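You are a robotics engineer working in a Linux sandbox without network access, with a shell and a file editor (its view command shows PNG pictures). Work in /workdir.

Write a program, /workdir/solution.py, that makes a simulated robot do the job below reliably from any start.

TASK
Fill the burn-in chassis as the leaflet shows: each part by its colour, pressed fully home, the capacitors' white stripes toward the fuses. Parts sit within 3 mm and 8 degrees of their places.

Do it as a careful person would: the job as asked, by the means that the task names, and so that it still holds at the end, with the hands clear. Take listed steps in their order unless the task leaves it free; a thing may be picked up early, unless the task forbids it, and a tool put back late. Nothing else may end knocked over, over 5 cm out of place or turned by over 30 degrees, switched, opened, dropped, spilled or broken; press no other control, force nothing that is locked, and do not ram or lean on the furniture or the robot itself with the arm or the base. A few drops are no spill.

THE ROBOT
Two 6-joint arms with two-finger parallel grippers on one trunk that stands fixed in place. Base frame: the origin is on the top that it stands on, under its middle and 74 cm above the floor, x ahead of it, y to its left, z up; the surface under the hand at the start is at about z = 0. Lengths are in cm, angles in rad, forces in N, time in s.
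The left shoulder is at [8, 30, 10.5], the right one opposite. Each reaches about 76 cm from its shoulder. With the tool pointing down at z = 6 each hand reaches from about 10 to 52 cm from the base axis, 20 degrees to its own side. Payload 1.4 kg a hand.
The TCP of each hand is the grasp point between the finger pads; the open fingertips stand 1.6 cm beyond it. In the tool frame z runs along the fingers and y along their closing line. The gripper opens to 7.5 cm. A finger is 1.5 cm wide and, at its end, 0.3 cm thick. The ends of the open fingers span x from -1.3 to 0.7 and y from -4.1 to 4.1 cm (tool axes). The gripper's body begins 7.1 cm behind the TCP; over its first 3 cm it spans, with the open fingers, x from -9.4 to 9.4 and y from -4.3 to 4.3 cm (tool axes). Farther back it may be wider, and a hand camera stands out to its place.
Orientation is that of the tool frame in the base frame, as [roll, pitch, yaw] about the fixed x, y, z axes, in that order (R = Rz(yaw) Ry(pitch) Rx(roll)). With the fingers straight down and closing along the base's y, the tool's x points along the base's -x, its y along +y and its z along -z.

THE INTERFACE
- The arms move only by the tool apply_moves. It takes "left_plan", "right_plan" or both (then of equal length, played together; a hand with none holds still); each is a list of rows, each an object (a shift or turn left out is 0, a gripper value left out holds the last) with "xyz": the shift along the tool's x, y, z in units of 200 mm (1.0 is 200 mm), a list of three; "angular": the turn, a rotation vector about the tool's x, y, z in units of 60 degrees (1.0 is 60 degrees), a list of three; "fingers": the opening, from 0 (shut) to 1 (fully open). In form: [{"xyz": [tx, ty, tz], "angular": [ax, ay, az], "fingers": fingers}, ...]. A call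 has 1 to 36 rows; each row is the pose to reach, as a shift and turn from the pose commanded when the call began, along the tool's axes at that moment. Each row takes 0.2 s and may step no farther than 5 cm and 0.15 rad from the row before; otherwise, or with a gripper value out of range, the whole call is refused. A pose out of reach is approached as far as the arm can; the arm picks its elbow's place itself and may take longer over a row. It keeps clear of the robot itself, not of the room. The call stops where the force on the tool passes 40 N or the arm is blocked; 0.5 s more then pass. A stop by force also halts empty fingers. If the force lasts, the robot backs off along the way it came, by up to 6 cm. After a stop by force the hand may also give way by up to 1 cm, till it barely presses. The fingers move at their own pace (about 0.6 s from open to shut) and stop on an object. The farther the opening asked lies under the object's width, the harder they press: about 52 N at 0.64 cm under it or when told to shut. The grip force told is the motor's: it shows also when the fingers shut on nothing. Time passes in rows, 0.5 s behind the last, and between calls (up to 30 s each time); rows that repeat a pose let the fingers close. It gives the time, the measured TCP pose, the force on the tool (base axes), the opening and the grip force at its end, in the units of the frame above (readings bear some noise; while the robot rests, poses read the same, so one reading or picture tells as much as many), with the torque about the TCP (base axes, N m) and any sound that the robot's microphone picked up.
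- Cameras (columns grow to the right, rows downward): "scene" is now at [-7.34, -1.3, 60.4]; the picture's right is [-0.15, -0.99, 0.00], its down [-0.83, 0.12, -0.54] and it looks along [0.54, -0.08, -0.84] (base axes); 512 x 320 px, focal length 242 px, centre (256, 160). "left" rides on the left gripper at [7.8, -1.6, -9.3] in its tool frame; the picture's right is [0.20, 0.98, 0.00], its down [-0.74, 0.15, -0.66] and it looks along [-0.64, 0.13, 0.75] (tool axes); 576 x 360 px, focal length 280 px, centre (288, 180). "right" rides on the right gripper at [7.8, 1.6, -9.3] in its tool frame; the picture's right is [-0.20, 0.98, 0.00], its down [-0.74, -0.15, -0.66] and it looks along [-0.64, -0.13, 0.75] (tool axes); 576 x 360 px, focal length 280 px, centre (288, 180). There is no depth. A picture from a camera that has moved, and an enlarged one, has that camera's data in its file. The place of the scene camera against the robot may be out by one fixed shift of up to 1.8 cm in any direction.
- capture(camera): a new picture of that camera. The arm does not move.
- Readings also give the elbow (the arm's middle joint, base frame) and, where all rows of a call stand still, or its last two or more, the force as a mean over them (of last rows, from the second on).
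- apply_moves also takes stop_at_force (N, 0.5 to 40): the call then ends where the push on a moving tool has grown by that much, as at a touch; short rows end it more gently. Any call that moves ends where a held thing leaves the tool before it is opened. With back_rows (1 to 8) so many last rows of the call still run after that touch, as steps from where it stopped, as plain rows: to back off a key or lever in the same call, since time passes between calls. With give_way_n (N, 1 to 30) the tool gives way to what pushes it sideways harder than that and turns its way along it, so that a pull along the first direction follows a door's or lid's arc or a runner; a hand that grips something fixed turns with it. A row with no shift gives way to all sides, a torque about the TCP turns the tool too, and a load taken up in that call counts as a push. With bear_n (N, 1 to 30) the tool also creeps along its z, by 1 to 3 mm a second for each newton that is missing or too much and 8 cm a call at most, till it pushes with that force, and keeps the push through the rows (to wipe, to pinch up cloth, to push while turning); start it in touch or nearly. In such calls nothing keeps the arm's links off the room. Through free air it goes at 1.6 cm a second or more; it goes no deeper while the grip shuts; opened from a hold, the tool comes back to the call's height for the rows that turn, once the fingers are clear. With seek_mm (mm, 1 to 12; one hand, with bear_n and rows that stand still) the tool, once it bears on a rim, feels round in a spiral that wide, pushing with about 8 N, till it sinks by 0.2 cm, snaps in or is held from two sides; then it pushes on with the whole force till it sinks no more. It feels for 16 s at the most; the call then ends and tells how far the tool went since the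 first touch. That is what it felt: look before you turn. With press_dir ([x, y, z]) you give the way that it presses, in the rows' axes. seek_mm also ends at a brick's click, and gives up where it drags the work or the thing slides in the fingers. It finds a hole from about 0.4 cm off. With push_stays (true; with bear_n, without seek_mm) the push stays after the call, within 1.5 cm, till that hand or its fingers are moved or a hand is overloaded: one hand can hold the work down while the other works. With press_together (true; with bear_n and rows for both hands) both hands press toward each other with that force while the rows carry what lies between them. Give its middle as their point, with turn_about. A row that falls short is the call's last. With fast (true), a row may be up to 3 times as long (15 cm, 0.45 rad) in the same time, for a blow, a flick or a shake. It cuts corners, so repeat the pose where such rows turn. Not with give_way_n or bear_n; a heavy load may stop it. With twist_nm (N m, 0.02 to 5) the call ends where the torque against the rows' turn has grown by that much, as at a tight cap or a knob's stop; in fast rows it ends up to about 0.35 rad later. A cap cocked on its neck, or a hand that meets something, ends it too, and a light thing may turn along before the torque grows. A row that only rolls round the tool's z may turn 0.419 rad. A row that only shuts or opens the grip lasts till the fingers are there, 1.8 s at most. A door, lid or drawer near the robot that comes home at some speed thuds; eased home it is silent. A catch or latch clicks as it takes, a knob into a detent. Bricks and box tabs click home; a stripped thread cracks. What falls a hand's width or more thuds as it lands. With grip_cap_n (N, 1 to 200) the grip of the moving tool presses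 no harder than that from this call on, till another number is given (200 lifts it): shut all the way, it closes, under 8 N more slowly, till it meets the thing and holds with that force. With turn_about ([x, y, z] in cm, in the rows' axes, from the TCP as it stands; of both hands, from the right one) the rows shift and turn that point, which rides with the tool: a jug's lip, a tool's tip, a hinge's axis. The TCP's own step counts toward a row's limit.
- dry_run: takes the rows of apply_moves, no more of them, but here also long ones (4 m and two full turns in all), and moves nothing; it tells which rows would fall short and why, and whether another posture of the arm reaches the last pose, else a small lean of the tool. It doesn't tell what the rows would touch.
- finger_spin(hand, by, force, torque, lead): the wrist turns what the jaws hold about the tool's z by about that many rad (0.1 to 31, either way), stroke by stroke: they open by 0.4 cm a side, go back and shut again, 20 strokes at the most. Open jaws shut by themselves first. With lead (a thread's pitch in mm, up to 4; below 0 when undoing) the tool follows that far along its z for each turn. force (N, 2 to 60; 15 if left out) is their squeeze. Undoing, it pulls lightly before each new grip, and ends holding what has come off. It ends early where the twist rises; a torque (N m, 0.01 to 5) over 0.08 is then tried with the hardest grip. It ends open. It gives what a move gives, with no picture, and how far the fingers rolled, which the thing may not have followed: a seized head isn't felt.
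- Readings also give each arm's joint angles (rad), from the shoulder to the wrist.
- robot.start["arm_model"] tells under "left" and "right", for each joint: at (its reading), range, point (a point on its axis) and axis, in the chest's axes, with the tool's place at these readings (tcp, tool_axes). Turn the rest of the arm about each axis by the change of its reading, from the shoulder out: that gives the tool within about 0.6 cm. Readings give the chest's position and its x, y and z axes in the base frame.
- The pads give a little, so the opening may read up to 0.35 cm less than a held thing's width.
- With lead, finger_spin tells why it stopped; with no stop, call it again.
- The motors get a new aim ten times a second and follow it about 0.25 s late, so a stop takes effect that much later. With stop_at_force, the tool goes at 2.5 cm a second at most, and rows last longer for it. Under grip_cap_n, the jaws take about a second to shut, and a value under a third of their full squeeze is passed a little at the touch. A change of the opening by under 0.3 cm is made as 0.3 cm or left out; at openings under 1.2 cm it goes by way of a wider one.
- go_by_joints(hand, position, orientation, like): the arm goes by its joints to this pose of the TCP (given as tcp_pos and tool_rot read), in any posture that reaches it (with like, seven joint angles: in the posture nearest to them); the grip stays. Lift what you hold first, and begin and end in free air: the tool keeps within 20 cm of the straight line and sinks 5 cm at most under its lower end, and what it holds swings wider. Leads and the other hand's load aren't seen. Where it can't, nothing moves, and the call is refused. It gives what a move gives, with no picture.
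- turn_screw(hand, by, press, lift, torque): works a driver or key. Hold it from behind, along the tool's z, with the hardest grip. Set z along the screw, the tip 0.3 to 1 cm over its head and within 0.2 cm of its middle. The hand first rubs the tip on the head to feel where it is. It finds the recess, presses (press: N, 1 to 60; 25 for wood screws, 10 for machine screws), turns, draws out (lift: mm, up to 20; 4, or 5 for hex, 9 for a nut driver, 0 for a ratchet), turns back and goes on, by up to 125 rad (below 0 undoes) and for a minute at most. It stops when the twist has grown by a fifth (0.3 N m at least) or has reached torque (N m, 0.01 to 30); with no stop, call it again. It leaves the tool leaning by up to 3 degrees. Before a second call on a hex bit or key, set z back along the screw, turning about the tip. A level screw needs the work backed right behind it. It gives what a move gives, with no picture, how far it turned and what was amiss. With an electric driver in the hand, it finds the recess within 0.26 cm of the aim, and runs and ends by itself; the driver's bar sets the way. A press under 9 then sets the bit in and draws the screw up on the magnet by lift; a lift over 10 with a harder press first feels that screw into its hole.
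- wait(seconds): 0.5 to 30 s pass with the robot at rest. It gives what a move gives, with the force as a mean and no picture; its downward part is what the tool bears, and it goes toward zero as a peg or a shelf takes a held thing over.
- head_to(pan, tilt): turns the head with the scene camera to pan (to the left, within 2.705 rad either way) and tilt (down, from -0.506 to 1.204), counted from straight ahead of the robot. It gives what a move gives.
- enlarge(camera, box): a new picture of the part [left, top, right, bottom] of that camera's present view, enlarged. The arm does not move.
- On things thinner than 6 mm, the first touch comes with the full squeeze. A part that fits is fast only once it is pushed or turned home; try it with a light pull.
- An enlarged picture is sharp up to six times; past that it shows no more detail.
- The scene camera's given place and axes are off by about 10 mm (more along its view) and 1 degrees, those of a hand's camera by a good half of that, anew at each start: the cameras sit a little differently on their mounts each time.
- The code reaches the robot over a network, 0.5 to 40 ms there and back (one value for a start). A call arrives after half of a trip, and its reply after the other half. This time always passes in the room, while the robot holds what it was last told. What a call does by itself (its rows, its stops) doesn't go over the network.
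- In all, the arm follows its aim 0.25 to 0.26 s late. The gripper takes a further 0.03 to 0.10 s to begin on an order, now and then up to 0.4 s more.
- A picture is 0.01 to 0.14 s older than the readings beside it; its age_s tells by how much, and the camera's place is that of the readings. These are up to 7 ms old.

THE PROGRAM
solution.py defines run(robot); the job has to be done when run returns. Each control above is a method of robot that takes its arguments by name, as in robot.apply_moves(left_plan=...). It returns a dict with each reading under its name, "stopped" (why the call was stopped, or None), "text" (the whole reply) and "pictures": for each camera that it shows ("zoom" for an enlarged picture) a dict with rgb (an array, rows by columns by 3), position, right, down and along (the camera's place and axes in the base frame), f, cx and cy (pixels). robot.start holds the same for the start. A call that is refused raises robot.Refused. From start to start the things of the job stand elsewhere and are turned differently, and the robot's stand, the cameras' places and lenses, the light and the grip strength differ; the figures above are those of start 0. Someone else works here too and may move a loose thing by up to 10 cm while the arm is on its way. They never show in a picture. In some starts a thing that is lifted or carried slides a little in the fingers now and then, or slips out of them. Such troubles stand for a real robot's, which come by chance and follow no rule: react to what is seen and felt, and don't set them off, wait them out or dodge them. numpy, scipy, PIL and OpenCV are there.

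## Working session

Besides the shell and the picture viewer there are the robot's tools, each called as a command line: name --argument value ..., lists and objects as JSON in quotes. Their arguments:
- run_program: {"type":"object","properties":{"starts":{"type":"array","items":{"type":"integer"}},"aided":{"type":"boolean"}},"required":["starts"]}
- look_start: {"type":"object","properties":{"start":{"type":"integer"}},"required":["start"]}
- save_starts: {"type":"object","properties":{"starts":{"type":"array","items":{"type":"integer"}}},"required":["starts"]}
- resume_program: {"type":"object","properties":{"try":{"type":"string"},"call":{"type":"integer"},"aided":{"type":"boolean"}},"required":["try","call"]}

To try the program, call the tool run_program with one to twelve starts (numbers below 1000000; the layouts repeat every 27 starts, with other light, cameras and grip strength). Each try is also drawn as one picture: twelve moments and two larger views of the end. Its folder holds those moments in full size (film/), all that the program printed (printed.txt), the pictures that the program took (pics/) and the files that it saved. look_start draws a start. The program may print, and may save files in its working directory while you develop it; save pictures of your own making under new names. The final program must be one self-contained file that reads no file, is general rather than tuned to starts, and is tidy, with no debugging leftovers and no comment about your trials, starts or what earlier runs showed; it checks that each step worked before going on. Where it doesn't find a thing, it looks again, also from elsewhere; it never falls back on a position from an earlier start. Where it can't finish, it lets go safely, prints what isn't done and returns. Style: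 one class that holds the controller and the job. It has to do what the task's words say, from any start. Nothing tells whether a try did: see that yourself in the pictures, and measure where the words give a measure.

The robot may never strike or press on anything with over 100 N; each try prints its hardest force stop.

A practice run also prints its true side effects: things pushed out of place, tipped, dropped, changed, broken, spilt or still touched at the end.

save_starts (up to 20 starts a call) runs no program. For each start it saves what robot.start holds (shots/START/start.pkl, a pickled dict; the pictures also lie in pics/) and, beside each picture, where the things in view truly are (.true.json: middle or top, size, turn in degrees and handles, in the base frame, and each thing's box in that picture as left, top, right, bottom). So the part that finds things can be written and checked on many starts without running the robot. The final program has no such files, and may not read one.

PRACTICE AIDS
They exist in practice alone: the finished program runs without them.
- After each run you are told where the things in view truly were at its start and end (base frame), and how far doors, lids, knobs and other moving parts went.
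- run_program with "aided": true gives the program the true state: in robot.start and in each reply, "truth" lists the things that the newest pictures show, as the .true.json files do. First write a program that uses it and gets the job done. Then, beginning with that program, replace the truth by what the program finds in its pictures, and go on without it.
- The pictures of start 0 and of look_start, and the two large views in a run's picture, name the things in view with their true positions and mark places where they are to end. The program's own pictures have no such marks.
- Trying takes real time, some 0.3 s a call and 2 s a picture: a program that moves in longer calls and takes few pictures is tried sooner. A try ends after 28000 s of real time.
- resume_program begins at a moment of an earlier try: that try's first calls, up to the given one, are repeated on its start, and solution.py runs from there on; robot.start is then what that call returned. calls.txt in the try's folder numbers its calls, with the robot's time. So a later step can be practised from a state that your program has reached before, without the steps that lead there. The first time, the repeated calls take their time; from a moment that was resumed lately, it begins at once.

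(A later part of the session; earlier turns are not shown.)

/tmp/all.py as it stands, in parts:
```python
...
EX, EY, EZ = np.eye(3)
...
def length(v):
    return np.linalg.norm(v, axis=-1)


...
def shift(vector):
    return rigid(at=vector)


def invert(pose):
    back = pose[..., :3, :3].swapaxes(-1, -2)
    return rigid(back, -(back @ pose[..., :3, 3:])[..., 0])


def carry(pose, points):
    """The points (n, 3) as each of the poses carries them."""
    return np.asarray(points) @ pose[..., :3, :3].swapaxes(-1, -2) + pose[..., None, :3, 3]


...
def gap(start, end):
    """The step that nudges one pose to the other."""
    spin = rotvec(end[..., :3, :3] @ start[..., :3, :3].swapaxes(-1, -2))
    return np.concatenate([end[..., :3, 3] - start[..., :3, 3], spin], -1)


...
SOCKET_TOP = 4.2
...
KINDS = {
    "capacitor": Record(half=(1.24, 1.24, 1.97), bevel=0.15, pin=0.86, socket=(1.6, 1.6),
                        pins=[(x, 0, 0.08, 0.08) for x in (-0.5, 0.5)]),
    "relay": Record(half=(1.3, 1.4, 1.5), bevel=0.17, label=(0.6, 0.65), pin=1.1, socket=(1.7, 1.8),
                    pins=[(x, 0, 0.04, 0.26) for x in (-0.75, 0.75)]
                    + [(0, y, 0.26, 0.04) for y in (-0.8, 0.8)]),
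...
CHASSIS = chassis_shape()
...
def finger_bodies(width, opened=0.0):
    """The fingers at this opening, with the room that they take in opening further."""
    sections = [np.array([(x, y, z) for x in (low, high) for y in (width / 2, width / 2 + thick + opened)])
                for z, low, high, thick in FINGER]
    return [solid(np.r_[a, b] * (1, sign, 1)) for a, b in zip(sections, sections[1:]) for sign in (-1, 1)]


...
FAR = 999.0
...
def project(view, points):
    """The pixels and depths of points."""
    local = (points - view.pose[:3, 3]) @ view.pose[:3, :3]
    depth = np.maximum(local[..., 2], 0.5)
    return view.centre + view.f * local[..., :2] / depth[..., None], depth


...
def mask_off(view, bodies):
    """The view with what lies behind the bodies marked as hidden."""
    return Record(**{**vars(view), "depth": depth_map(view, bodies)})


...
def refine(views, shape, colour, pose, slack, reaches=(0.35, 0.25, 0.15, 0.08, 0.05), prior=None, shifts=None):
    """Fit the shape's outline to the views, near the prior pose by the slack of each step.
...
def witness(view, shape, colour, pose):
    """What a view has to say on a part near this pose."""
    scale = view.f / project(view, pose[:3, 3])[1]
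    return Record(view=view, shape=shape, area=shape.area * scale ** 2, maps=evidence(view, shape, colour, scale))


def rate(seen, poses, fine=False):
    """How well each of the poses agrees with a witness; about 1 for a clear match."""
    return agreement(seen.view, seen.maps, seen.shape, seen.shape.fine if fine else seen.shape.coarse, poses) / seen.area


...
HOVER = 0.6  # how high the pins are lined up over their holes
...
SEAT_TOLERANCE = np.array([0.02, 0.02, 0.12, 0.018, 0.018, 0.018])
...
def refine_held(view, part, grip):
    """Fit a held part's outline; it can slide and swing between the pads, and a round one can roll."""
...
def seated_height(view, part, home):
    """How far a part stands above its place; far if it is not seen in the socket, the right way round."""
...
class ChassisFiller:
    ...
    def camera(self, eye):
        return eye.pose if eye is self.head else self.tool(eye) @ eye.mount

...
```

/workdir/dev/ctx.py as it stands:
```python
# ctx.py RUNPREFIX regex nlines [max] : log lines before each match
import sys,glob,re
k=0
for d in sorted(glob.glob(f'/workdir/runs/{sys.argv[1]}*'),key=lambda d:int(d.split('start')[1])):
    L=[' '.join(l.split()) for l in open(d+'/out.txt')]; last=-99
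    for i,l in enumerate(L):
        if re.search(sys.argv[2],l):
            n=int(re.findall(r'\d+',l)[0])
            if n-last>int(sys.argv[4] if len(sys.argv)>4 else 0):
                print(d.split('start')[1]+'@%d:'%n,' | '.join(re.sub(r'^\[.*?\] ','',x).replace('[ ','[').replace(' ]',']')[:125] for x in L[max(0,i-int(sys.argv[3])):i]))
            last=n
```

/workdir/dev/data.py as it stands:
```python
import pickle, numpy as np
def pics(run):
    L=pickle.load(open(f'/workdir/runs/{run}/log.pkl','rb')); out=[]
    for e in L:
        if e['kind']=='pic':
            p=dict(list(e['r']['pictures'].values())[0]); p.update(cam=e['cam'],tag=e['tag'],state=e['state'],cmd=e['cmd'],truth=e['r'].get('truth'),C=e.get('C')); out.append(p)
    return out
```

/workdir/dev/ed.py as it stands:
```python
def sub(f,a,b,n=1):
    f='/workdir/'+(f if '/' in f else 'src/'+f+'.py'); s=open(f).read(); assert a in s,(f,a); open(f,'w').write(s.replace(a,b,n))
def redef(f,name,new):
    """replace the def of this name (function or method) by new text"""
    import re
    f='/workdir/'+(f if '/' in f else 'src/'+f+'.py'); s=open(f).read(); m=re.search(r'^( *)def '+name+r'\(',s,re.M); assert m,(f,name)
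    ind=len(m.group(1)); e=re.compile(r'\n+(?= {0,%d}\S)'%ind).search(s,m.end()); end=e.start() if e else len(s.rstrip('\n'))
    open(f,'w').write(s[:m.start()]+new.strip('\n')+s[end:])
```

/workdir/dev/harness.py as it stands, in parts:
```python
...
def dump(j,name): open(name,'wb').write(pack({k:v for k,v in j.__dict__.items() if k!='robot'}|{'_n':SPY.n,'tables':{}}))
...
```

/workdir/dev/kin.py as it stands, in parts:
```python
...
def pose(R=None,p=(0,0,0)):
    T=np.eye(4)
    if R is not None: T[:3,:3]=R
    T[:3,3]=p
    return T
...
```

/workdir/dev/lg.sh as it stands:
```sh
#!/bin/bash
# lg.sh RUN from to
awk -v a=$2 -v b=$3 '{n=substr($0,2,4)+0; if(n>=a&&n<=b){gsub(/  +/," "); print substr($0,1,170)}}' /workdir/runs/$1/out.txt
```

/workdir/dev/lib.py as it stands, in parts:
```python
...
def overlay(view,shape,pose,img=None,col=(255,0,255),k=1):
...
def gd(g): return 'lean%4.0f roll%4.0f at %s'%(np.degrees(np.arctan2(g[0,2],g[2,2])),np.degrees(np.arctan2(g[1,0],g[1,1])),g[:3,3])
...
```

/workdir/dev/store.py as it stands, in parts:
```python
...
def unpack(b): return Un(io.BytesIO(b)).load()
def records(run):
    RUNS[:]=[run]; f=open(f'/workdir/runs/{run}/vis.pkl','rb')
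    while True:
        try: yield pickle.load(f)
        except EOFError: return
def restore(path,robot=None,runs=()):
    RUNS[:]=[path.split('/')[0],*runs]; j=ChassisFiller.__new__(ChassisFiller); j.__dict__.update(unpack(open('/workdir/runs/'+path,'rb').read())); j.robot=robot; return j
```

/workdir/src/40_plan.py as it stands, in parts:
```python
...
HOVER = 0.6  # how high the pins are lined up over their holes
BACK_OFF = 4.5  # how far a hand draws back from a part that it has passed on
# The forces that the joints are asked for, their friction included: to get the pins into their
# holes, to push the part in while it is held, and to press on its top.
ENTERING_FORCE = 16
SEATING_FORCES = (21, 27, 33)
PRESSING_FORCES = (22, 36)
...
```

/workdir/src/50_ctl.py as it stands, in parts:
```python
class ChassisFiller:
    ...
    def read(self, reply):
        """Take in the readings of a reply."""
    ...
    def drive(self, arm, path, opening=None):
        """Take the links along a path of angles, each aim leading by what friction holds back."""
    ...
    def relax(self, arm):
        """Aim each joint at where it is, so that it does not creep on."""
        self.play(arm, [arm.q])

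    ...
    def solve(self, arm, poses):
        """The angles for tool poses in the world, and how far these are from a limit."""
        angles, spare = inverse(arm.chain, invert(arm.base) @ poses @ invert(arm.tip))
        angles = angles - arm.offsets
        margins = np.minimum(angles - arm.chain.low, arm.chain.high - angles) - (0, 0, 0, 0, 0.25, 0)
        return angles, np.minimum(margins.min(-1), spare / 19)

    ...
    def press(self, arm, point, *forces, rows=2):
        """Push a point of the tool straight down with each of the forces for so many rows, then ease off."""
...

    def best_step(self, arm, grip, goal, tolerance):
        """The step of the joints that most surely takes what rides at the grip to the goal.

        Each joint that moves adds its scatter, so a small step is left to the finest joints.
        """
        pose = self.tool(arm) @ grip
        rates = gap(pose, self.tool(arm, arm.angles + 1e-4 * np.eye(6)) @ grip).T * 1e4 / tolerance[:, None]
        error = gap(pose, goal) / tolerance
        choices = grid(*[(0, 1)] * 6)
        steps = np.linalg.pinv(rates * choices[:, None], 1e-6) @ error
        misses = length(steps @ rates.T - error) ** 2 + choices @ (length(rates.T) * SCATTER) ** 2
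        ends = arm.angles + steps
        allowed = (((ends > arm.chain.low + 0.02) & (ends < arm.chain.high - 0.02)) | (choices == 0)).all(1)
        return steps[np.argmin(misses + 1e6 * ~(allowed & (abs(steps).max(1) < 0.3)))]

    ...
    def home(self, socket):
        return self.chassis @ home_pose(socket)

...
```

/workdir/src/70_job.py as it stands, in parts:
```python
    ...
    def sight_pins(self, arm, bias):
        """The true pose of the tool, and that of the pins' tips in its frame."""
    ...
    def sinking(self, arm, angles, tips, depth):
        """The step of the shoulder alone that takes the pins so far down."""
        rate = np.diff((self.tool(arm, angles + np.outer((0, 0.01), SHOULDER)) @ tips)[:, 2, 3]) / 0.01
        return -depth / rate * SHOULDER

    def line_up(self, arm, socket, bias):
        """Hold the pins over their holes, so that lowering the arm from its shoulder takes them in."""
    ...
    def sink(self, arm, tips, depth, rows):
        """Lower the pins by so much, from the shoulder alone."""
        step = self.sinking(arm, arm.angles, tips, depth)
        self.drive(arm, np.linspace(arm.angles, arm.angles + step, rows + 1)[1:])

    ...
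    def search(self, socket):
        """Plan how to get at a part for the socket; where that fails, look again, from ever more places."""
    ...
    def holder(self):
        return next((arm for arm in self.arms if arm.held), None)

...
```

```bash
cd /workdir; cat > dev/t43.py <<'E'
exec(open('/workdir/dev/lib.py').read())
# overlay of chassis and held part at given align calls: run state n1 n2 ...
run,state=sys.argv[1],sys.argv[2]; ns=[int(x) for x in sys.argv[3:]]
j=restore(f'{run}/s{state}.pkl'); arm=j.holder(); part=arm.held; ims=[]
_v=_view
for kind,n,b in records(run):
    if kind=='fit_held' and int(state)<=n<=min(ns): part.pose=unpack(b)['out']
    if kind=='align' and n in ns:
        r=unpack(b); v=r['view']; k=3
        cam=v.pose.copy(); img=overlay(v,CHASSIS,r['after'],k=k,col=(0,0,255))
        v2=Record(**{**vars(v),'pose':arm.mount}); v2=mask_off(v2,finger_bodies(arm.width))
        fit=refine_held(v2,part,part.pose); part.pose=fit.pose
        overlay(v2,part.shape,fit.pose,img,k=k)
        c=(project(v2,carry(fit.pose,part.shape.tips).mean(0))[0]*k).astype(int)
        print(n,r['fits'],gd(fit.pose),fit.matched,fit.share,'cam in chassis',(invert(r['after'])@cam)[:3,3])
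        x0,y0=np.clip(c-(400,280),0,np.array(img.shape[1::-1])-(800,560)); ims.append(img[y0:y0+560,x0:x0+800])
cv2.imwrite('/tmp/a.png',np.hstack(ims))
E
python3 dev/t43.py 035_start52 922 931 935
```

```text
931 [(0.3, 123, 0.98)] lean  13 roll  90 at [-0.37 -0.01  1.32] 22 1.0 cam in chassis [-6.9  -4.56 15.75]
935 [(0.3, 149, 0.96)] lean  13 roll  90 at [-0.37 -0.01  1.31] 22 1.0 cam in chassis [-6.82 -4.49 15.29]
```

View /tmp/a.png

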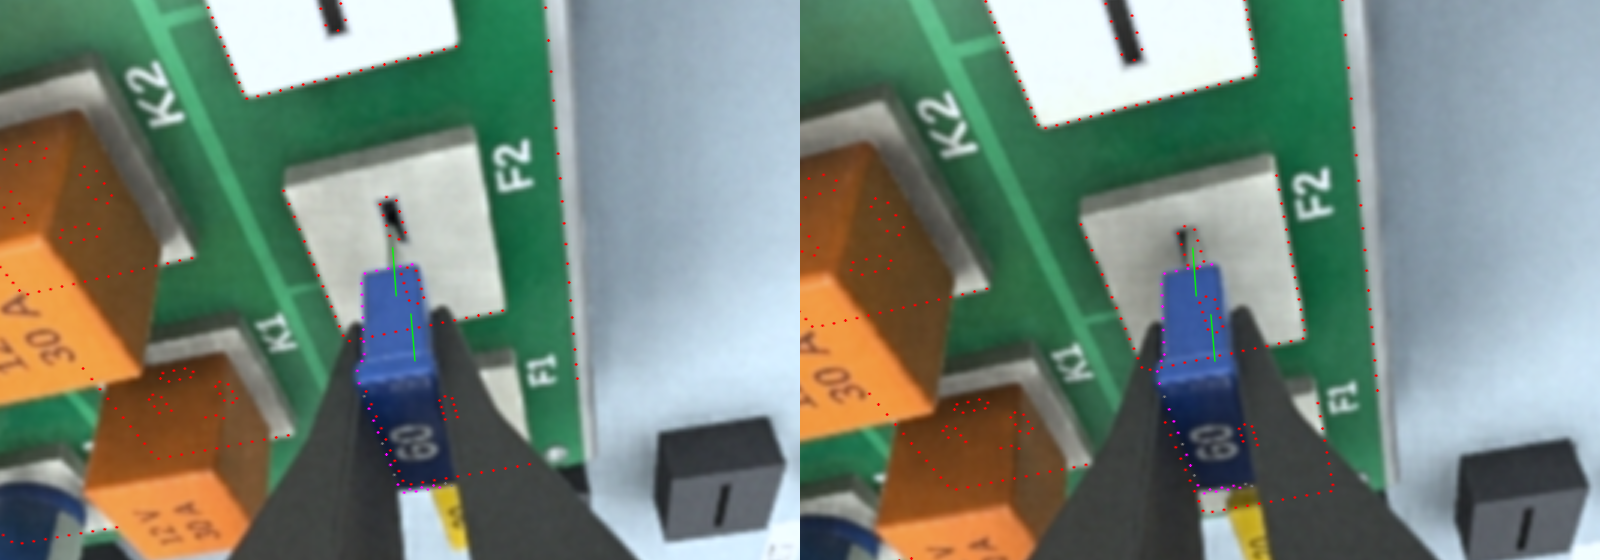

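```bash
cd /workdir; f(){ echo == $1; dev/lg.sh 035_start$1 $2 $3 | grep -v "^.\{13\} err\|survey" | cut -c1-150; }; f 37 795 850 | grep -v "press (16\| F \["; f 31 975 1012; f 33 890 922; f 50 1245 1281
```

```text
== 37
[ 797 1083.7] pins [-0.25 -0.78 0.03 -1.92 3.02 2.23] grip [ 0.11 -0. 1.87] err [ 0.01 -0.02 0.19]
[ 800 1085.8] pins [ 0.51 -0.56 4.05 -1.57 2.3 2.2 ] grip [0.13 0. 1.83] err [ 0.06 -0.02 0.19]
[ 803 1087.9] pins [ 0.44 1.23 6.21 -1.43 1.92 2.57] grip [0.13 0. 1.84] err [ 0.04 -0.04 0.21]
[ 806 1090.0] pins [ 0.54 1.03 6.29 -1.39 1.9 2.53] grip [0.13 0. 1.84] err [ 0.05 -0.06 0.22]
[ 809 1092.1] pins [ 0.59 1.03 6.28 -1.43 1.91 2.55] grip [0.12 0. 1.84] err [ 0.05 -0.06 0.22]
[ 812 1094.2] pins [ 0.62 1.01 6.37 -1.45 1.89 2.52] grip [0.12 0. 1.84] err [ 0.06 -0.06 0.23]
[ 815 1096.2] pins [ 0.67 1.01 6.46 -1.42 1.89 2.53] grip [0.12 0. 1.84] err [ 0.06 -0.06 0.23]
[ 819 1101.3] pins [-0.22 -0.77 0.03 -2.51 3.27 2.4 ] grip [ 0.11 -0. 1.87] err [ 0.02 -0. 0.19]
[ 822 1103.3] pins [ 0.86 -0.38 5.77 -1.95 2.29 2.46] grip [0.12 0. 1.84] err [ 0.09 -0.08 0.26]
[ 825 1105.4] pins [ 0.83 0.47 7.37 -1.61 2.04 2.46] grip [0.13 0. 1.84] err [ 0.08 -0.01 0.22]
[ 829 1110.5] pins [-0.2 -0.73 -0.05 -2.63 3.67 2.28] grip [ 0.11 -0. 1.87] err [0.04 0.01 0.18]
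[ 831 1112.6] ** Setback: the pins do not find their holes
[ 834 1116.8] held lean 1 roll 90 at [0.15 0.01 1.8 ] score 0.61 share 1.00 shown 0.81 moved 0.09
[ 834 1116.8] SEAT J2 right lean 1 roll 90 at [0.15 0.01 1.8 ]
[ 837 1119.4] held lean 1 roll 90 at [ 0.14 -0. 1.83] score 0.59 share 1.00 shown 0.79 moved 0.04
[ 840 1122.0] pins [-1.53 -0.09 7.05 -0.29 0.67 -0.16] grip [0.13 0. 1.83] err [0.1 0.08 0.09]
[ 843 1124.1] pins [ 1.57 0.75 6.89 -0.08 0.19 1.24] grip [0.13 0. 1.84] err [0.09 0.06 0.08]
[ 847 1129.1] pins [ -0.56 0.03 -12.12 -1.21 2.88 0.01] grip [0.12 0. 1.86] err [0.08 0.03 0.07]
[ 847 1129.1] press (21, 27, 33)
== 31
[ 977 1368.6] closed right w 1.01 lean 15 roll -90 at [0.04 0. 1.42] miss [-0.05 -0.04 0.02]
[ 979 1370.5] held lean 14 roll -90 at [-0.03 -0.01 1.54] score 0.72 share 0.97 shown 0.97 moved 0.17
[ 979 1370.5] SEAT F1 right lean 14 roll -90 at [-0.03 -0.01 1.54]
[ 981 1376.2] align right [(0.3,), (0.8, 131, 0.98)] [ 0.34 -0.1 -0.43] [([37.5, -6.0, 2.5], -90.0)]
[ 982 1376.2] held lean 15 roll 90 at [-0.06 -0.01 1.59] score 0.73 share 1.00 shown 0.97 moved 0.07
[ 985 1378.8] align right [(0.3, 143, 0.93)] [ 0. -0.02 -0.34] [([37.5, -6.0, 2.5], -90.0)]
[ 985 1378.8] pins [ 3.47 -1.96 6.82 -0.47 -0.14 -0.08] grip [-0.1 -0.01 1.64] err [ 0.21 0.13 -0.02]
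[ 988 1380.9] pins [0.77 0.42 7.18 0.63 0.54 0.54] grip [-0.09 -0.01 1.6 ] err [0.16 0.14 0.02]
[ 989 1383.3] press (16,)
[ 990 1385.2] F [-2. -2.2 13.9]
[ 992 1386.2] pins [ 0.08 -0.26 -0.14 -0.18 1.27 0.45] grip [-0.09 -0.01 1.61] err [ 0.21 0.19 -0.01]
[ 995 1388.3] pins [0.5 0.18 4.49 0.28 0.92 0.52] grip [-0.1 -0.01 1.62] err [ 0.14 0.12 -0.05]
[ 996 1390.6] press (16,)
[ 997 1392.6] F [-2.4 -2.4 14.2]
[ 999 1393.5] pins [ 0.05 -0.36 -0.05 -0.17 1.28 0.48] grip [-0.09 -0.01 1.62] err [ 0.21 0.18 -0.01]
[1001 1395.6] press (21, 27, 33)
[1004 1401.4] F [-0.8 -0.2 30.8]
[1008 1405.5] PRESS F1
[1010 1408.4] ** Setback: the part does not stand in its socket
== 33
[ 892 1208.4] pins [ 0.55 0.32 5.53 -3.05 -0.52 -0.22] grip [ 0.23 -0.01 1.57] err [ 0.08 -0.3 0.05]
[ 895 1210.6] pins [ 0.4 -0.87 5.59 -3.61 -0.54 -1.77] grip [ 0.23 -0.01 1.55] err [ 0.06 -0.3 -0.04]
[ 896 1213.0] press (16,)
[ 897 1215.0] F [-3.3 3.4 14.7]
[ 899 1215.9] pins [-0.31 0.04 -0.04 -3.24 -0.15 -1.79] grip [ 0.23 -0.01 1.57] err [ 0.1 -0.32 -0.01]
[ 902 1218.1] pins [-0.2 0.1 3.54 -2.98 -0.35 -1.8 ] grip [ 0.23 -0.01 1.57] err [ 0.11 -0.22 -0.05]
[ 905 1220.3] pins [ 0.28 -0.01 3.65 -3.05 -0.53 -2.34] grip [ 0.23 -0. 1.58] err [ 0.05 -0.23 -0.04]
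[ 906 1222.7] press (16,)
[ 907 1224.7] F [-1.4 -0.8 16.5]
[ 909 1225.8] pins [-0.07 0.78 -0.02 -2.23 -0.19 -2.31] grip [ 0.24 -0. 1.56] err [ 0.03 -0.27 -0. ]
[ 911 1228.0] press (21, 27, 33)
[ 914 1233.9] F [ 1.1 -0.2 32.7]
[ 918 1238.1] PRESS F2
[ 920 1240.1] ** Setback: the part does not stand in its socket
== 50
[1249 1795.6] closed left w 3.00 lean 30 roll-180 at [-0.01 0. 1.43] miss [ 0.03 -0.03 0.17]
[1251 1797.5] held lean 34 roll 179 at [-0.2 -0.01 1.58] score 1.21 share 0.91 shown 0.94 moved 0.33
[1251 1797.5] SEAT F2 left lean 34 roll 179 at [-0.2 -0.01 1.58]
[1254 1801.8] held lean 33 roll -1 at [-0.13 -0.03 1.48] score 1.31 share 0.96 shown 0.92 moved 0.13
[1258 1804.4] held lean 37 roll -0 at [-0.17 -0.03 1.53] score 1.28 share 0.92 shown 0.94 moved 0.14
[1258 1804.4] pins [-0.82 0.95 4.68 0.53 3.91 -0.54] grip [-0.17 -0.03 1.53] err [0.3 0.14 0.06]
[1261 1806.5] pins [-1.32 -1.67 7.73 1.18 1.18 0.12] grip [-0.21 -0.01 1.59] err [0.37 0.16 0.07]
[1264 1808.6] pins [-0.26 -0.47 0.19 2.05 1.09 -0.09] grip [-0.23 -0.01 1.63] err [0.48 0.15 0.02]
[1265 1810.9] press (16,)
[1266 1812.8] F [-1.4 6.6 13.4]
[1268 1813.8] pins [ 0.57 -0.36 -0.09 2.1 0.55 -0.12] grip [-0.27 -0.01 1.68] err [ 0.54 0.16 -0.01]
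[1270 1815.8] press (21, 27, 33)
[1273 1821.6] F [-1.6 0.9 32.4]
[1274 1823.0] F [ 1.8 -8.9 9.2]
[1277 1826.6] PRESS F2
[1279 1828.9] align left [(0.3, 159, 0.8)] [-0.23 -0.06 -0.17] [([32.5, -21.1, 2.5], -90.0)]
[1279 1828.9] ** Setback: the part does not stand in its socket
```

```bash
cd /workdir; cat > /tmp/e5.py <<'E'
exec(open('/workdir/dev/ed.py').read())
redef('70_job','line_up','''    def line_up(self, arm, touch, bias):
        """Hold the pins over their holes, so that lowering the arm from its shoulder takes their tips to this pose."""
        pins = arm.held.shape.tips * (1, 1, 0)
        for allowed in np.linspace(0.05, 0.12, 7):
            tool, tips = self.sight_pins(arm, bias)
            drift = self.tool(arm) @ invert(tool)
            height = (tool @ tips)[2, 3] - SOCKET_TOP
            landing = invert(drift) @ self.tool(arm, arm.angles + self.sinking(arm, arm.angles, tips, height)) @ tips
            miss = length((carry(landing, pins) - carry(touch, pins))[:, :2]).max()
            askew = length(gap(landing, touch)[3:]) > 0.7 * allowed and allowed < 0.09
            if miss < allowed and height < HOVER + 0.5 and not askew:
                break
            angles, margin = self.solve(arm, drift @ touch @ invert(tips))
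            if margin < -0.03:
                raise RuntimeError("the socket is out of reach with this grip")
            goal = self.tool(arm, angles - self.sinking(arm, angles, tips, HOVER)) @ tips
            step = self.best_step(arm, tips, goal, SEAT_TOLERANCE, 0.1 if askew else 1)
            if abs(step).max() < 0.002:
                break
            self.drive(arm, np.linspace(arm.angles, arm.angles + step, 4)[1:])
            self.relax(arm)
        return tips, height
''')
redef('70_job','enter','''    def try_pins(self, arm, tips, bias, force):
        """Press the pins down; gives how deep they are then seen to be in the socket."""
        self.press(arm, tips[:3, 3], force)
        tool, tips = self.sight_pins(arm, bias)
        return SOCKET_TOP - (tool @ tips)[2, 3]

    def enter(self, arm, socket):
        """Get the pins into their holes, trying a little to each side if need be."""
        bias, across = np.zeros(3), self.tool(arm)[:3, 1] * (1, 1, 0)
        for aside in np.array(FEELERS) @ [np.cross(across, EZ), across]:
            touch = shift(aside) @ self.home(socket) @ shift(arm.held.shape.half[2] * EZ)
            tips, height = self.line_up(arm, touch, bias)
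            self.sink(arm, tips, height + 0.7, 8)
            for force in ENTERING_FORCES:
                depth = self.try_pins(arm, tips, bias, force)
                if depth > 0.3:
                    return
                low = self.tool(arm)[2, 3]
                self.sink(arm, tips, -HOVER, 3)
                self.relax(arm)
                if self.tool(arm)[2, 3] > low + HOVER / 3:
                    break  # else the holes may be holding the pins back
            # The pins stood on the socket, which tells how far they are from the camera.
            sight = tips[:3, 3] - arm.mount[:3, 3]
            bias = (bias + sight * depth / (self.tool(arm)[2, :3] @ sight)).clip(-0.25, 0.25)
        raise RuntimeError("the pins do not find their holes")
''')
sub('40_plan','ENTERING_FORCE = 16\n','ENTERING_FORCES = (16, 26)\n')
sub('40_plan','BACK_OFF =','''# Where the pins are tried in turn, beside their holes as seen: along the pads, and from pad to pad.
FEELERS = [(0, 0), (0, 0), (0.13, 0), (-0.13, 0), (0, 0.1), (0, -0.1), (0.24, 0), (-0.24, 0)]
BACK_OFF =''')
sub('50_ctl','def best_step(self, arm, grip, goal, tolerance):','def best_step(self, arm, grip, goal, tolerance, caution=1):')
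sub('50_ctl','Each joint that moves adds its scatter, so a small step is left to the finest joints.','Each joint that moves adds its scatter, so with caution a small step is left to the finest joints.')
sub('50_ctl','** 2 + choices @ (length','** 2 + caution * choices @ (length')
E
python3 /tmp/e5.py; f(){ echo == $1; dev/lg.sh 035_start$1 $2 $3 | grep -v "^.\{13\} err\|survey" | cut -c1-150; }; f 50 170 262; grep -h "proud" runs/035_*/out.txt | awk '{for(i=1;i<=NF;i++) if($i=="proud") print $(i+1)}' | wc -l
```

```text
== 50
[ 171 264.7] held lean 36 roll -30 at [1.16 0.02 2.32] score 0.69 share 0.97 shown 0.87 moved 0.23
[ 171 264.7] err [ 0.14 0.03 -0.03]
[ 174 267.3] align left [(0.3, 209, 0.91)] [0.07 0.06 0.2 ] [([32.5, -21.0, 2.5], -90.0)]
[ 174 267.3] pins [ 0.79 -1.15 5.57 0.48 0.52 -0.18] grip [1.11 0.02 2.34] err [ 0.24 0.05 -0.04]
[ 177 269.4] pins [-0.45 -1.74 5.32 0.34 0.21 -1.58] grip [1.12 0.02 2.34] err [ 0.2 0.09 -0.07]
[ 180 271.6] pins [ 0.78 -0.49 5.34 0.88 0.25 -1.19] grip [1.12 0.02 2.34] err [ 0.23 0.1 -0.07]
[ 181 273.9] press (16,)
[ 182 275.9] F [-0.2 -0.4 17.2]
[ 184 276.9] pins [ 0.71 -0.3 -2.21 1.53 0.98 -1. ] grip [1.11 0.02 2.35] err [ 0.25 0.09 -0.12]
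[ 186 279.1] press (21, 27, 33)
[ 189 284.9] F [-4. 4.9 36.5]
[ 193 289.7] PRESS C1
[ 195 292.1] proud 0.36 left tilt 25 drift [-0.05 -0.09 -0.02] err [ 0.04 0.18 -0.26]
[ 199 296.6] press (22, 36)
[ 201 300.5] F [-4.3 5. 33.3]
[ 204 303.2] proud 0.32 left tilt 26 drift [-0.05 -0.04 -0.05] err [ 0.04 0.28 -0.16]
[ 208 308.1] press (22, 36)
[ 210 311.9] F [-2.8 3.6 35.3]
[ 213 314.5] align left [(0.3, 215, 0.89)] [-0.2 0.04 -0.44] [([32.5, -21.0, 2.5], -90.0)]
[ 213 314.5] proud 0.31 left tilt 26 drift [ 0. -0.03 -0.09] err [-0.11 0.2 -0.16]
[ 213 314.5] ** Setback: the part does not go home
[ 222 322.2] PRESS C1
[ 224 328.1] align right [(0.3, 287, 0.84)] [ 0.21 -0.25 -0.14] [([32.5, -21.0, 2.5], -90.0)]
[ 224 328.1] proud 0.37 right tilt 1 drift [-0.02 -0.02 0.03] err [ 0.24 -0.07 -0.16]
[ 226 331.0] press (22, 36)
[ 228 334.9] F [ 0.2 0.5 28.8]
[ 231 337.3] align right [(0.3, 286, 0.82)] [ 0.05 0.01 -0.22] [([32.5, -21.0, 2.5], -90.0)]
[ 231 337.3] proud 0.05 right tilt 1 drift [-0.02 -0.05 0.08] err [ 0.19 0.09 -0.16]
[ 231 337.3] DONE C1 err [ 0.19 0.09 -0.16]
[ 231 337.3] PICK C2 left brown [ 2.67 24.37 3.88] cost 1.82 lean -90 roll -90 at [0.89 0. 1.3 ] tilt 11 open 4.1
[ 234 347.8] ** Setback: a part is no longer where it was
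[ 243 354.5] PICK C2 right brown [ 11.94 -15.64 2.89] cost 2.54 lean 30 roll-165 at [0.44 0. 1.57] tilt 15 open 4.1
[ 245 361.1] located brown capacitor [ 12.44 -15.2 2.23] [-0.35 0.94 -0. ] m 0.77 err [ 0.08 -0.1 0.13]
[ 248 371.2] located brown capacitor [ 12.41 -15.03 2.11] [-0.34 0.94 -0.03] m 0.83 err [ 0.07 0.08 -0. ]
[ 256 380.4] closed right w 2.40 lean -90 roll -45 at [0.97 0. 1.04] miss [-0.03 0.07 0.23]
[ 258 382.4] held lean -95 roll -49 at [ 0.94 -0.03 1.16] score 0.59 share 0.80 shown 0.82 moved 0.38
[ 258 382.4] err [ 0.14 0.1 -0. ]
[ 258 382.4] PASS right cost 2.29
[ 258 382.4] meeting [ 1.08 -0.52 0.78 -0.6 -0.97 2.15] lean 36 roll -60 at [1.16 0. 2.04] room 0.72
[ 260 389.2] held lean -93 roll -58 at [ 1.08 -0. 1. ] score 0.55 share 0.91 shown 0.73 moved 0.48
[ 260 389.2] err [ 0.17 -0.01 0.15]
[ 262 394.4] offered [-0.4 0.32 -0.11 2.37 -0.65 -0.46]
220
```

```bash
cd /workdir; grep -h "DONE" runs/035_*/out.txt | sed 's/.*DONE //; s/err \[//; s/\]//' | awk '{k=substr($1,1,1); printf "%s %s\n",k,$NF}' | sort | uniq -c | tr '\n' ';'; echo; python3 - <<'E'
import re,glob,collections
C=collections.defaultdict(list)
for f in glob.glob('runs/035_*/out.txt'):
    L=open(f).read().split('\n'); k=None; first=True
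    for l in L:
        m=re.search(r'PRESS (\w)',l)
        if m: k=m.group(1); first=True
        m=re.search(r'proud (\S+).*err \[(.*)\]',l)
        if m: C[k,first,round(-float(m.group(2).split()[-1]),2)].append(float(m.group(1))); first=False
import numpy as np
for k in sorted(C): print(k,len(C[k]),'est %.2f +- %.2f max %.2f min %.2f'%(np.mean(C[k]),np.std(C[k]),max(C[k]),min(C[k])))
E
```

```text
     32 C -0.06;      2 C -0.16;      1 C -0.26;      2 F -0.16;     25 F 0.04;     18 J -0.01;     25 K -0.05;      1 K -0.15;
('C', False, 0.06) 32 est 0.08 +- 0.03 max 0.14 min 0.04
('C', False, 0.16) 4 est 0.11 +- 0.24 max 0.32 min -0.26
('C', False, 0.26) 1 est 0.10 +- 0.00 max 0.10 min 0.10
('C', False, 0.46) 1 est 0.22 +- 0.00 max 0.22 min 0.22
('C', True, 0.06) 32 est 0.10 +- 0.05 max 0.20 min -0.02
('C', True, 0.16) 2 est 0.29 +- 0.08 max 0.37 min 0.21
('C', True, 0.26) 1 est 0.36 +- 0.00 max 0.36 min 0.36
('C', True, 0.76) 1 est 0.99 +- 0.00 max 0.99 min 0.99
('F', False, -0.04) 25 est 0.07 +- 0.02 max 0.12 min 0.04
('F', False, 0.16) 2 est 0.13 +- 0.03 max 0.16 min 0.10
('F', False, 0.46) 1 est 0.76 +- 0.00 max 0.76 min 0.76
('F', True, -0.04) 10 est 0.12 +- 0.05 max 0.25 min 0.07
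('F', True, 0.06) 11 est 0.24 +- 0.10 max 0.40 min 0.05
('F', True, 0.16) 1 est 0.39 +- 0.00 max 0.39 min 0.39
('F', True, 0.26) 1 est 0.61 +- 0.00 max 0.61 min 0.61
('F', True, 0.36) 2 est 0.79 +- 0.02 max 0.80 min 0.77
('F', True, 0.46) 1 est 0.76 +- 0.00 max 0.76 min 0.76
('F', True, 0.56) 1 est 0.83 +- 0.00 max 0.83 min 0.83
('J', False, 0.01) 21 est 0.14 +- 0.04 max 0.20 min 0.08
('J', True, 0.01) 6 est 0.14 +- 0.02 max 0.17 min 0.12
('J', True, 0.21) 12 est 0.26 +- 0.04 max 0.33 min 0.20
('K', False, 0.05) 25 est 0.06 +- 0.02 max 0.13 min 0.02
('K', False, 0.15) 1 est 0.05 +- 0.00 max 0.05 min 0.05
('K', True, 0.05) 20 est 0.16 +- 0.10 max 0.34 min 0.02
('K', True, 0.15) 2 est 0.41 +- 0.04 max 0.44 min 0.37
('K', True, 0.25) 1 est 0.52 +- 0.00 max 0.52 min 0.52
('K', True, 0.35) 1 est 0.57 +- 0.00 max 0.57 min 0.57
('K', True, 0.45) 1 est 0.48 +- 0.00 max 0.48 min 0.48
('K', True, 1.15) 1 est 0.90 +- 0.00 max 0.90 min 0.90
```

```bash
cd /workdir; grep -n "DONE.*\(-0.26\|-0.16\|-0.15\)\]" runs/035_*/out.txt | cut -c1-100; python3 dev/ctx.py 035 "DONE.*(-0.26|-0.16)\]" 7 0 2>&1 | cut -c1-130 | grep -v "survey" | head -60
```

```text
runs/035_start33/out.txt:365:[ 843 1146.0] DONE F1 err [-0.03  0.37 -0.16]
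runs/035_start50/out.txt:76:[ 231  337.3] DONE C1 err [ 0.19  0.09 -0.16]
runs/035_start50/out.txt:245:[ 698 1036.5] DONE C4 err [-0.14 -0.29 -0.26]
runs/035_start50/out.txt:267:[ 741 1090.3] DONE K1 err [ 0.18  0.15 -0.15]
runs/035_start50/out.txt:439:[1097 1545.7] DONE F1 err [ 0.18  0.16 -0.16]
runs/035_start52/out.txt:129:[ 332  456.4] DONE C4 err [ 0.22 -0.07 -0.16]
33@843: press (21, 27, 33) | F [0.3 1.2 28.] | PRESS F1 | proud 0.77 right tilt 4 drift [0.1 -0.18 -0.01] err [-0.03 0.17 -0.36] |
50@231: PRESS C1 | align right [(0.3, 287, 0.84)] [0.21 -0.25 -0.14] [([32.5, -21.0, 2.5], -90.0)] | proud 0.37 right tilt 1 drift
50@698: proud 0.99 right tilt 8 drift [0.02 0.14 0.03] err [-0.04 -0.09 -0.76] | press (22, 36) | F [-1.5 0.4 30.7] | proud 0.22 r
50@1097: press (21, 27, 33) | F [-0.3 -0.3 24.8] | PRESS F1 | proud 0.80 right tilt 9 drift [-0.11 0.01 0.02] err [0.18 0.06 -0.36
52@332: F [-7.2 9.8 28.9] | PRESS C4 | align right [(0.3,), (0.8, 269, 0.9)] [0.51 0.23 1.13] [([32.9, -10.6, 2.5], -88.0)] | prou
```

```bash
cd /workdir; f(){ echo == $1; dev/lg.sh 035_start$1 $2 $3 | grep -v "^.\{13\} err\|survey" | cut -c1-150; }; f 50 665 698; cat > dev/t44.py <<'E'
exec(open('/workdir/dev/lib.py').read())
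ims=[]
for a in sys.argv[2:]:
    s,n0=a.split('@'); run=f'{sys.argv[1]}_start{s}'
    for kind,n,b in records(run):
        if kind=='seated_height' and n==int(n0):
            r=unpack(b); view,part,home=unpack(r['args']); k=3
            img=overlay(view,part.shape,home,k=k); c=(project(view,home[:3,3])[0]*k).astype(int)
            x0,y0=np.clip(c-(260,260),0,np.array(img.shape[1::-1])-(520,520)); ims.append(img[y0:y0+520,x0:x0+520])
            print(a,r['out'],seated_height(view,part,home),min((t for t in r['truth'] if part.shape.name in t['name']),key=lambda t:length(t['centre']-r['org']-home[:3,3]))['centre'])
cv2.imwrite('/tmp/a.png',np.hstack(ims))
E
python3 dev/t44.py 035 50@698 33@843 50@1097
```

```text
== 50
[ 665 994.8] pins [ 1.17 -0.15 7.02 -0.85 0.21 -0.72] grip [ 0.38 -0.02 2.51] err [ 0.09 -0.17 0. ]
[ 666 997.2] press (16,)
[ 667 999.1] F [ 2.3 -0.7 15.8]
[ 669 999.8] pins [-0.02 -1.7 -1.03 -1.84 1.98 2.61] grip [ 0.32 -0. 2.61] err [ 0.04 -0.18 -0.01]
[ 671 1001.9] press (21, 27, 33)
[ 674 1007.6] F [ 3. -1. 30.]
[ 678 1011.5] PRESS C4
[ 680 1013.7] proud 0.99 right tilt 8 drift [0.02 0.14 0.03] err [-0.04 -0.09 -0.76]
[ 684 1019.2] press (22, 36)
[ 686 1023.0] F [-1.5 0.4 30.7]
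[ 689 1025.4] proud 0.22 right tilt 9 drift [-0.04 0.13 0.01] err [ 0.26 -0.39 -0.46]
[ 693 1030.2] press (22, 36)
[ 695 1034.0] F [ 0.4 0.1 32.4]
[ 698 1036.5] proud 0.10 right tilt 8 drift [-0.08 0.07 0.03] err [-0.14 -0.29 -0.26]
[ 698 1036.5] DONE C4 err [-0.14 -0.29 -0.26]
[ 698 1036.5] PICK K1 right orange [ 1.07 -18.95 4.2 ] cost 0.01 lean 0 roll 180 at [0. 0. 0.8] tilt 1 open 4.4
50@698 0.0987171381272196 0.0987171381272196 [37.9, -26.4, 6.0]
33@843 0.10122919370544015 0.10122919370544015 [32.1, -5.3, 4.9]
50@1097 0.15678957802498683 0.15678957802498683 [27.1, -10.3, 4.9]
```

View /tmp/a.png

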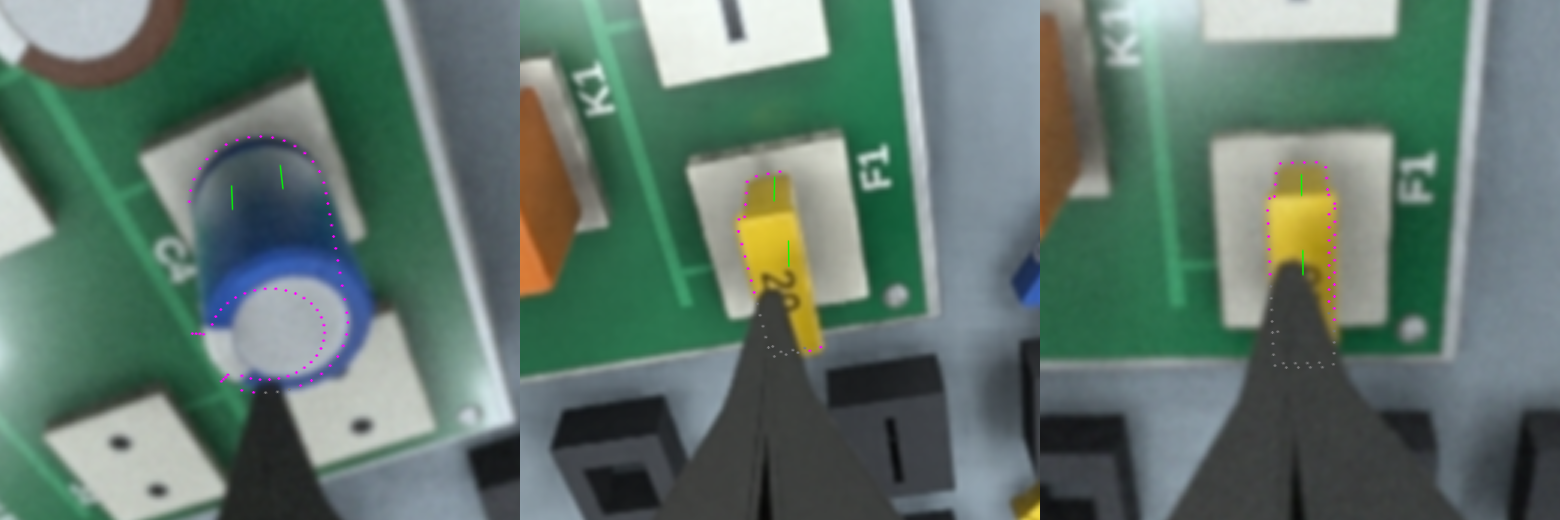

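```bash
cd /workdir; cat > dev/t45.py <<'E'
exec(open('/workdir/dev/lib.py').read())
import collections
R=[]
for run in sorted(glob.glob('/workdir/runs/035_*')):
    run=run.split('/')[-1]
    for kind,n,b in records(run):
        if kind!='seated_height': continue
        r=unpack(b); view,part,home=unpack(r['args'])
        if r['out']==FAR: continue
        t=min((t for t in r['truth'] if part.shape.name in t['name']),key=lambda t:length(t['centre']-r['org']-home[:3,3]))
        dz=round(t['centre'][2]-{'capacitor':5.8,'relay':5.2}.get(part.shape.name,4.7),1)
        seen=witness(view,part.shape,part.colour,home)
        poses=shift(np.arange(0,KINDS[part.shape.name].pin+0.2,0.1)[:,None]*EZ)@home
        p0=poses[rate(seen,poses,True).argmax()]; out=[]
        tips=shift(part.shape.half[2]*EZ)
        for sl,reach in ((0.02,(0.2,0.12,0.08,0.05)),(0.06,(0.4,0.3,0.2,0.12,0.08,0.05))):
            fit=refine([view],part.shape,part.colour,p0,[0.04+sl*1.5*(sl>0.03)]*2+[0.5,sl,sl,0.05],reach)
            P=part.shape.body.points; top=carry(fit.pose,P[P[:,2]>0])[:,2].max()-SOCKET_TOP
            out+=[fit.pose[2,3]-home[2,3],np.degrees(np.arccos(-fit.pose[2,2])),top]
        R.append((part.shape.name,dz,run[9:]+'@%d'%n,out))
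pickle.dump(R,open('/tmp/R.pkl','wb'))
C=collections.defaultdict(list)
for k,dz,tag,o in R: C[k,dz].append((tag,o))
for k in sorted(C):
    O=np.array([o for _,o in C[k]])
    if len(O)>4: print(k,len(O),'mean',O.mean(0),'max',O.max(0))
    else:
        for tag,o in C[k]: print(k,tag,np.array(o))
E
python3 dev/t45.py
```

```text
('capacitor', 0.0) 64 mean [0.09 0.88 0.11 0.09 1.23 0.12] max [0.2  1.9  0.24 0.22 2.38 0.26]
('capacitor', 0.1) 6 mean [0.17 2.1  0.22 0.24 4.1  0.33] max [0.37 3.25 0.44 0.37 4.66 0.46]
('capacitor', 0.2) 50@195 [0.36 0.96 0.38 0.35 4.48 0.45]
('capacitor', 0.2) 50@698 [0.1  0.36 0.11 0.23 5.53 0.36]
('capacitor', 0.4) 50@689 [0.22 0.62 0.23 0.38 6.09 0.52]
('capacitor', 0.7) 50@680 [0.99 1.38 1.02 0.88 4.97 0.99]
('fuse', 0.0) 35 mean [0.09 0.2  0.09 0.1  0.7  0.11] max [0.25 0.45 0.25 0.3  1.9  0.3 ]
('fuse', 0.1) 11 mean [0.24 0.22 0.24 0.25 0.58 0.26] max [0.4  0.38 0.41 0.46 0.82 0.48]
('fuse', 0.2) 33@843 [0.1  0.08 0.1  0.08 0.46 0.1 ]
('fuse', 0.2) 34@1217 [0.39 0.37 0.4  0.36 1.05 0.38]
('fuse', 0.2) 50@1097 [0.16 0.09 0.16 0.21 0.86 0.23]
('fuse', 0.3) 52@902 [0.61 0.1  0.61 0.62 1.19 0.65]
('fuse', 0.4) 33@834 [0.77 0.17 0.78 0.79 0.79 0.82]
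('fuse', 0.4) 50@1088 [0.8  0.24 0.81 0.74 1.34 0.77]
('fuse', 0.5) 31@1147 [0.76 0.33 0.77 0.78 1.51 0.82]
('fuse', 0.5) 36@1245 [0.76 0.24 0.76 0.73 1.29 0.76]
('fuse', 0.6) 36@1236 [0.83 0.15 0.83 0.81 0.35 0.82]
('link', 0.0) 27 mean [0.14 0.22 0.14 0.14 0.49 0.15] max [0.2  0.47 0.21 0.29 0.87 0.31]
('link', 0.2) 12 mean [0.26 0.2  0.26 0.24 0.49 0.25] max [0.33 0.34 0.33 0.33 0.84 0.34]
('relay', 0.0) 45 mean [0.11 0.45 0.12 0.11 0.99 0.14] max [0.34 2.03 0.35 0.31 2.68 0.37]
('relay', 0.1) 33@502 [0.37 0.95 0.4  0.33 2.02 0.38]
('relay', 0.1) 36@445 [0.44 0.84 0.47 0.4  1.98 0.45]
('relay', 0.1) 50@741 [0.05 0.32 0.06 0.12 3.93 0.25]
('relay', 0.2) 31@773 [0.52 0.56 0.54 0.49 1.74 0.55]
('relay', 0.3) 50@732 [0.57 0.5  0.59 0.54 1.27 0.58]
('relay', 0.4) 50@803 [0.48 0.23 0.49 0.46 0.43 0.47]
('relay', 1.1) 31@556 [0.9  0.33 0.92 1.03 1.21 1.07]
```

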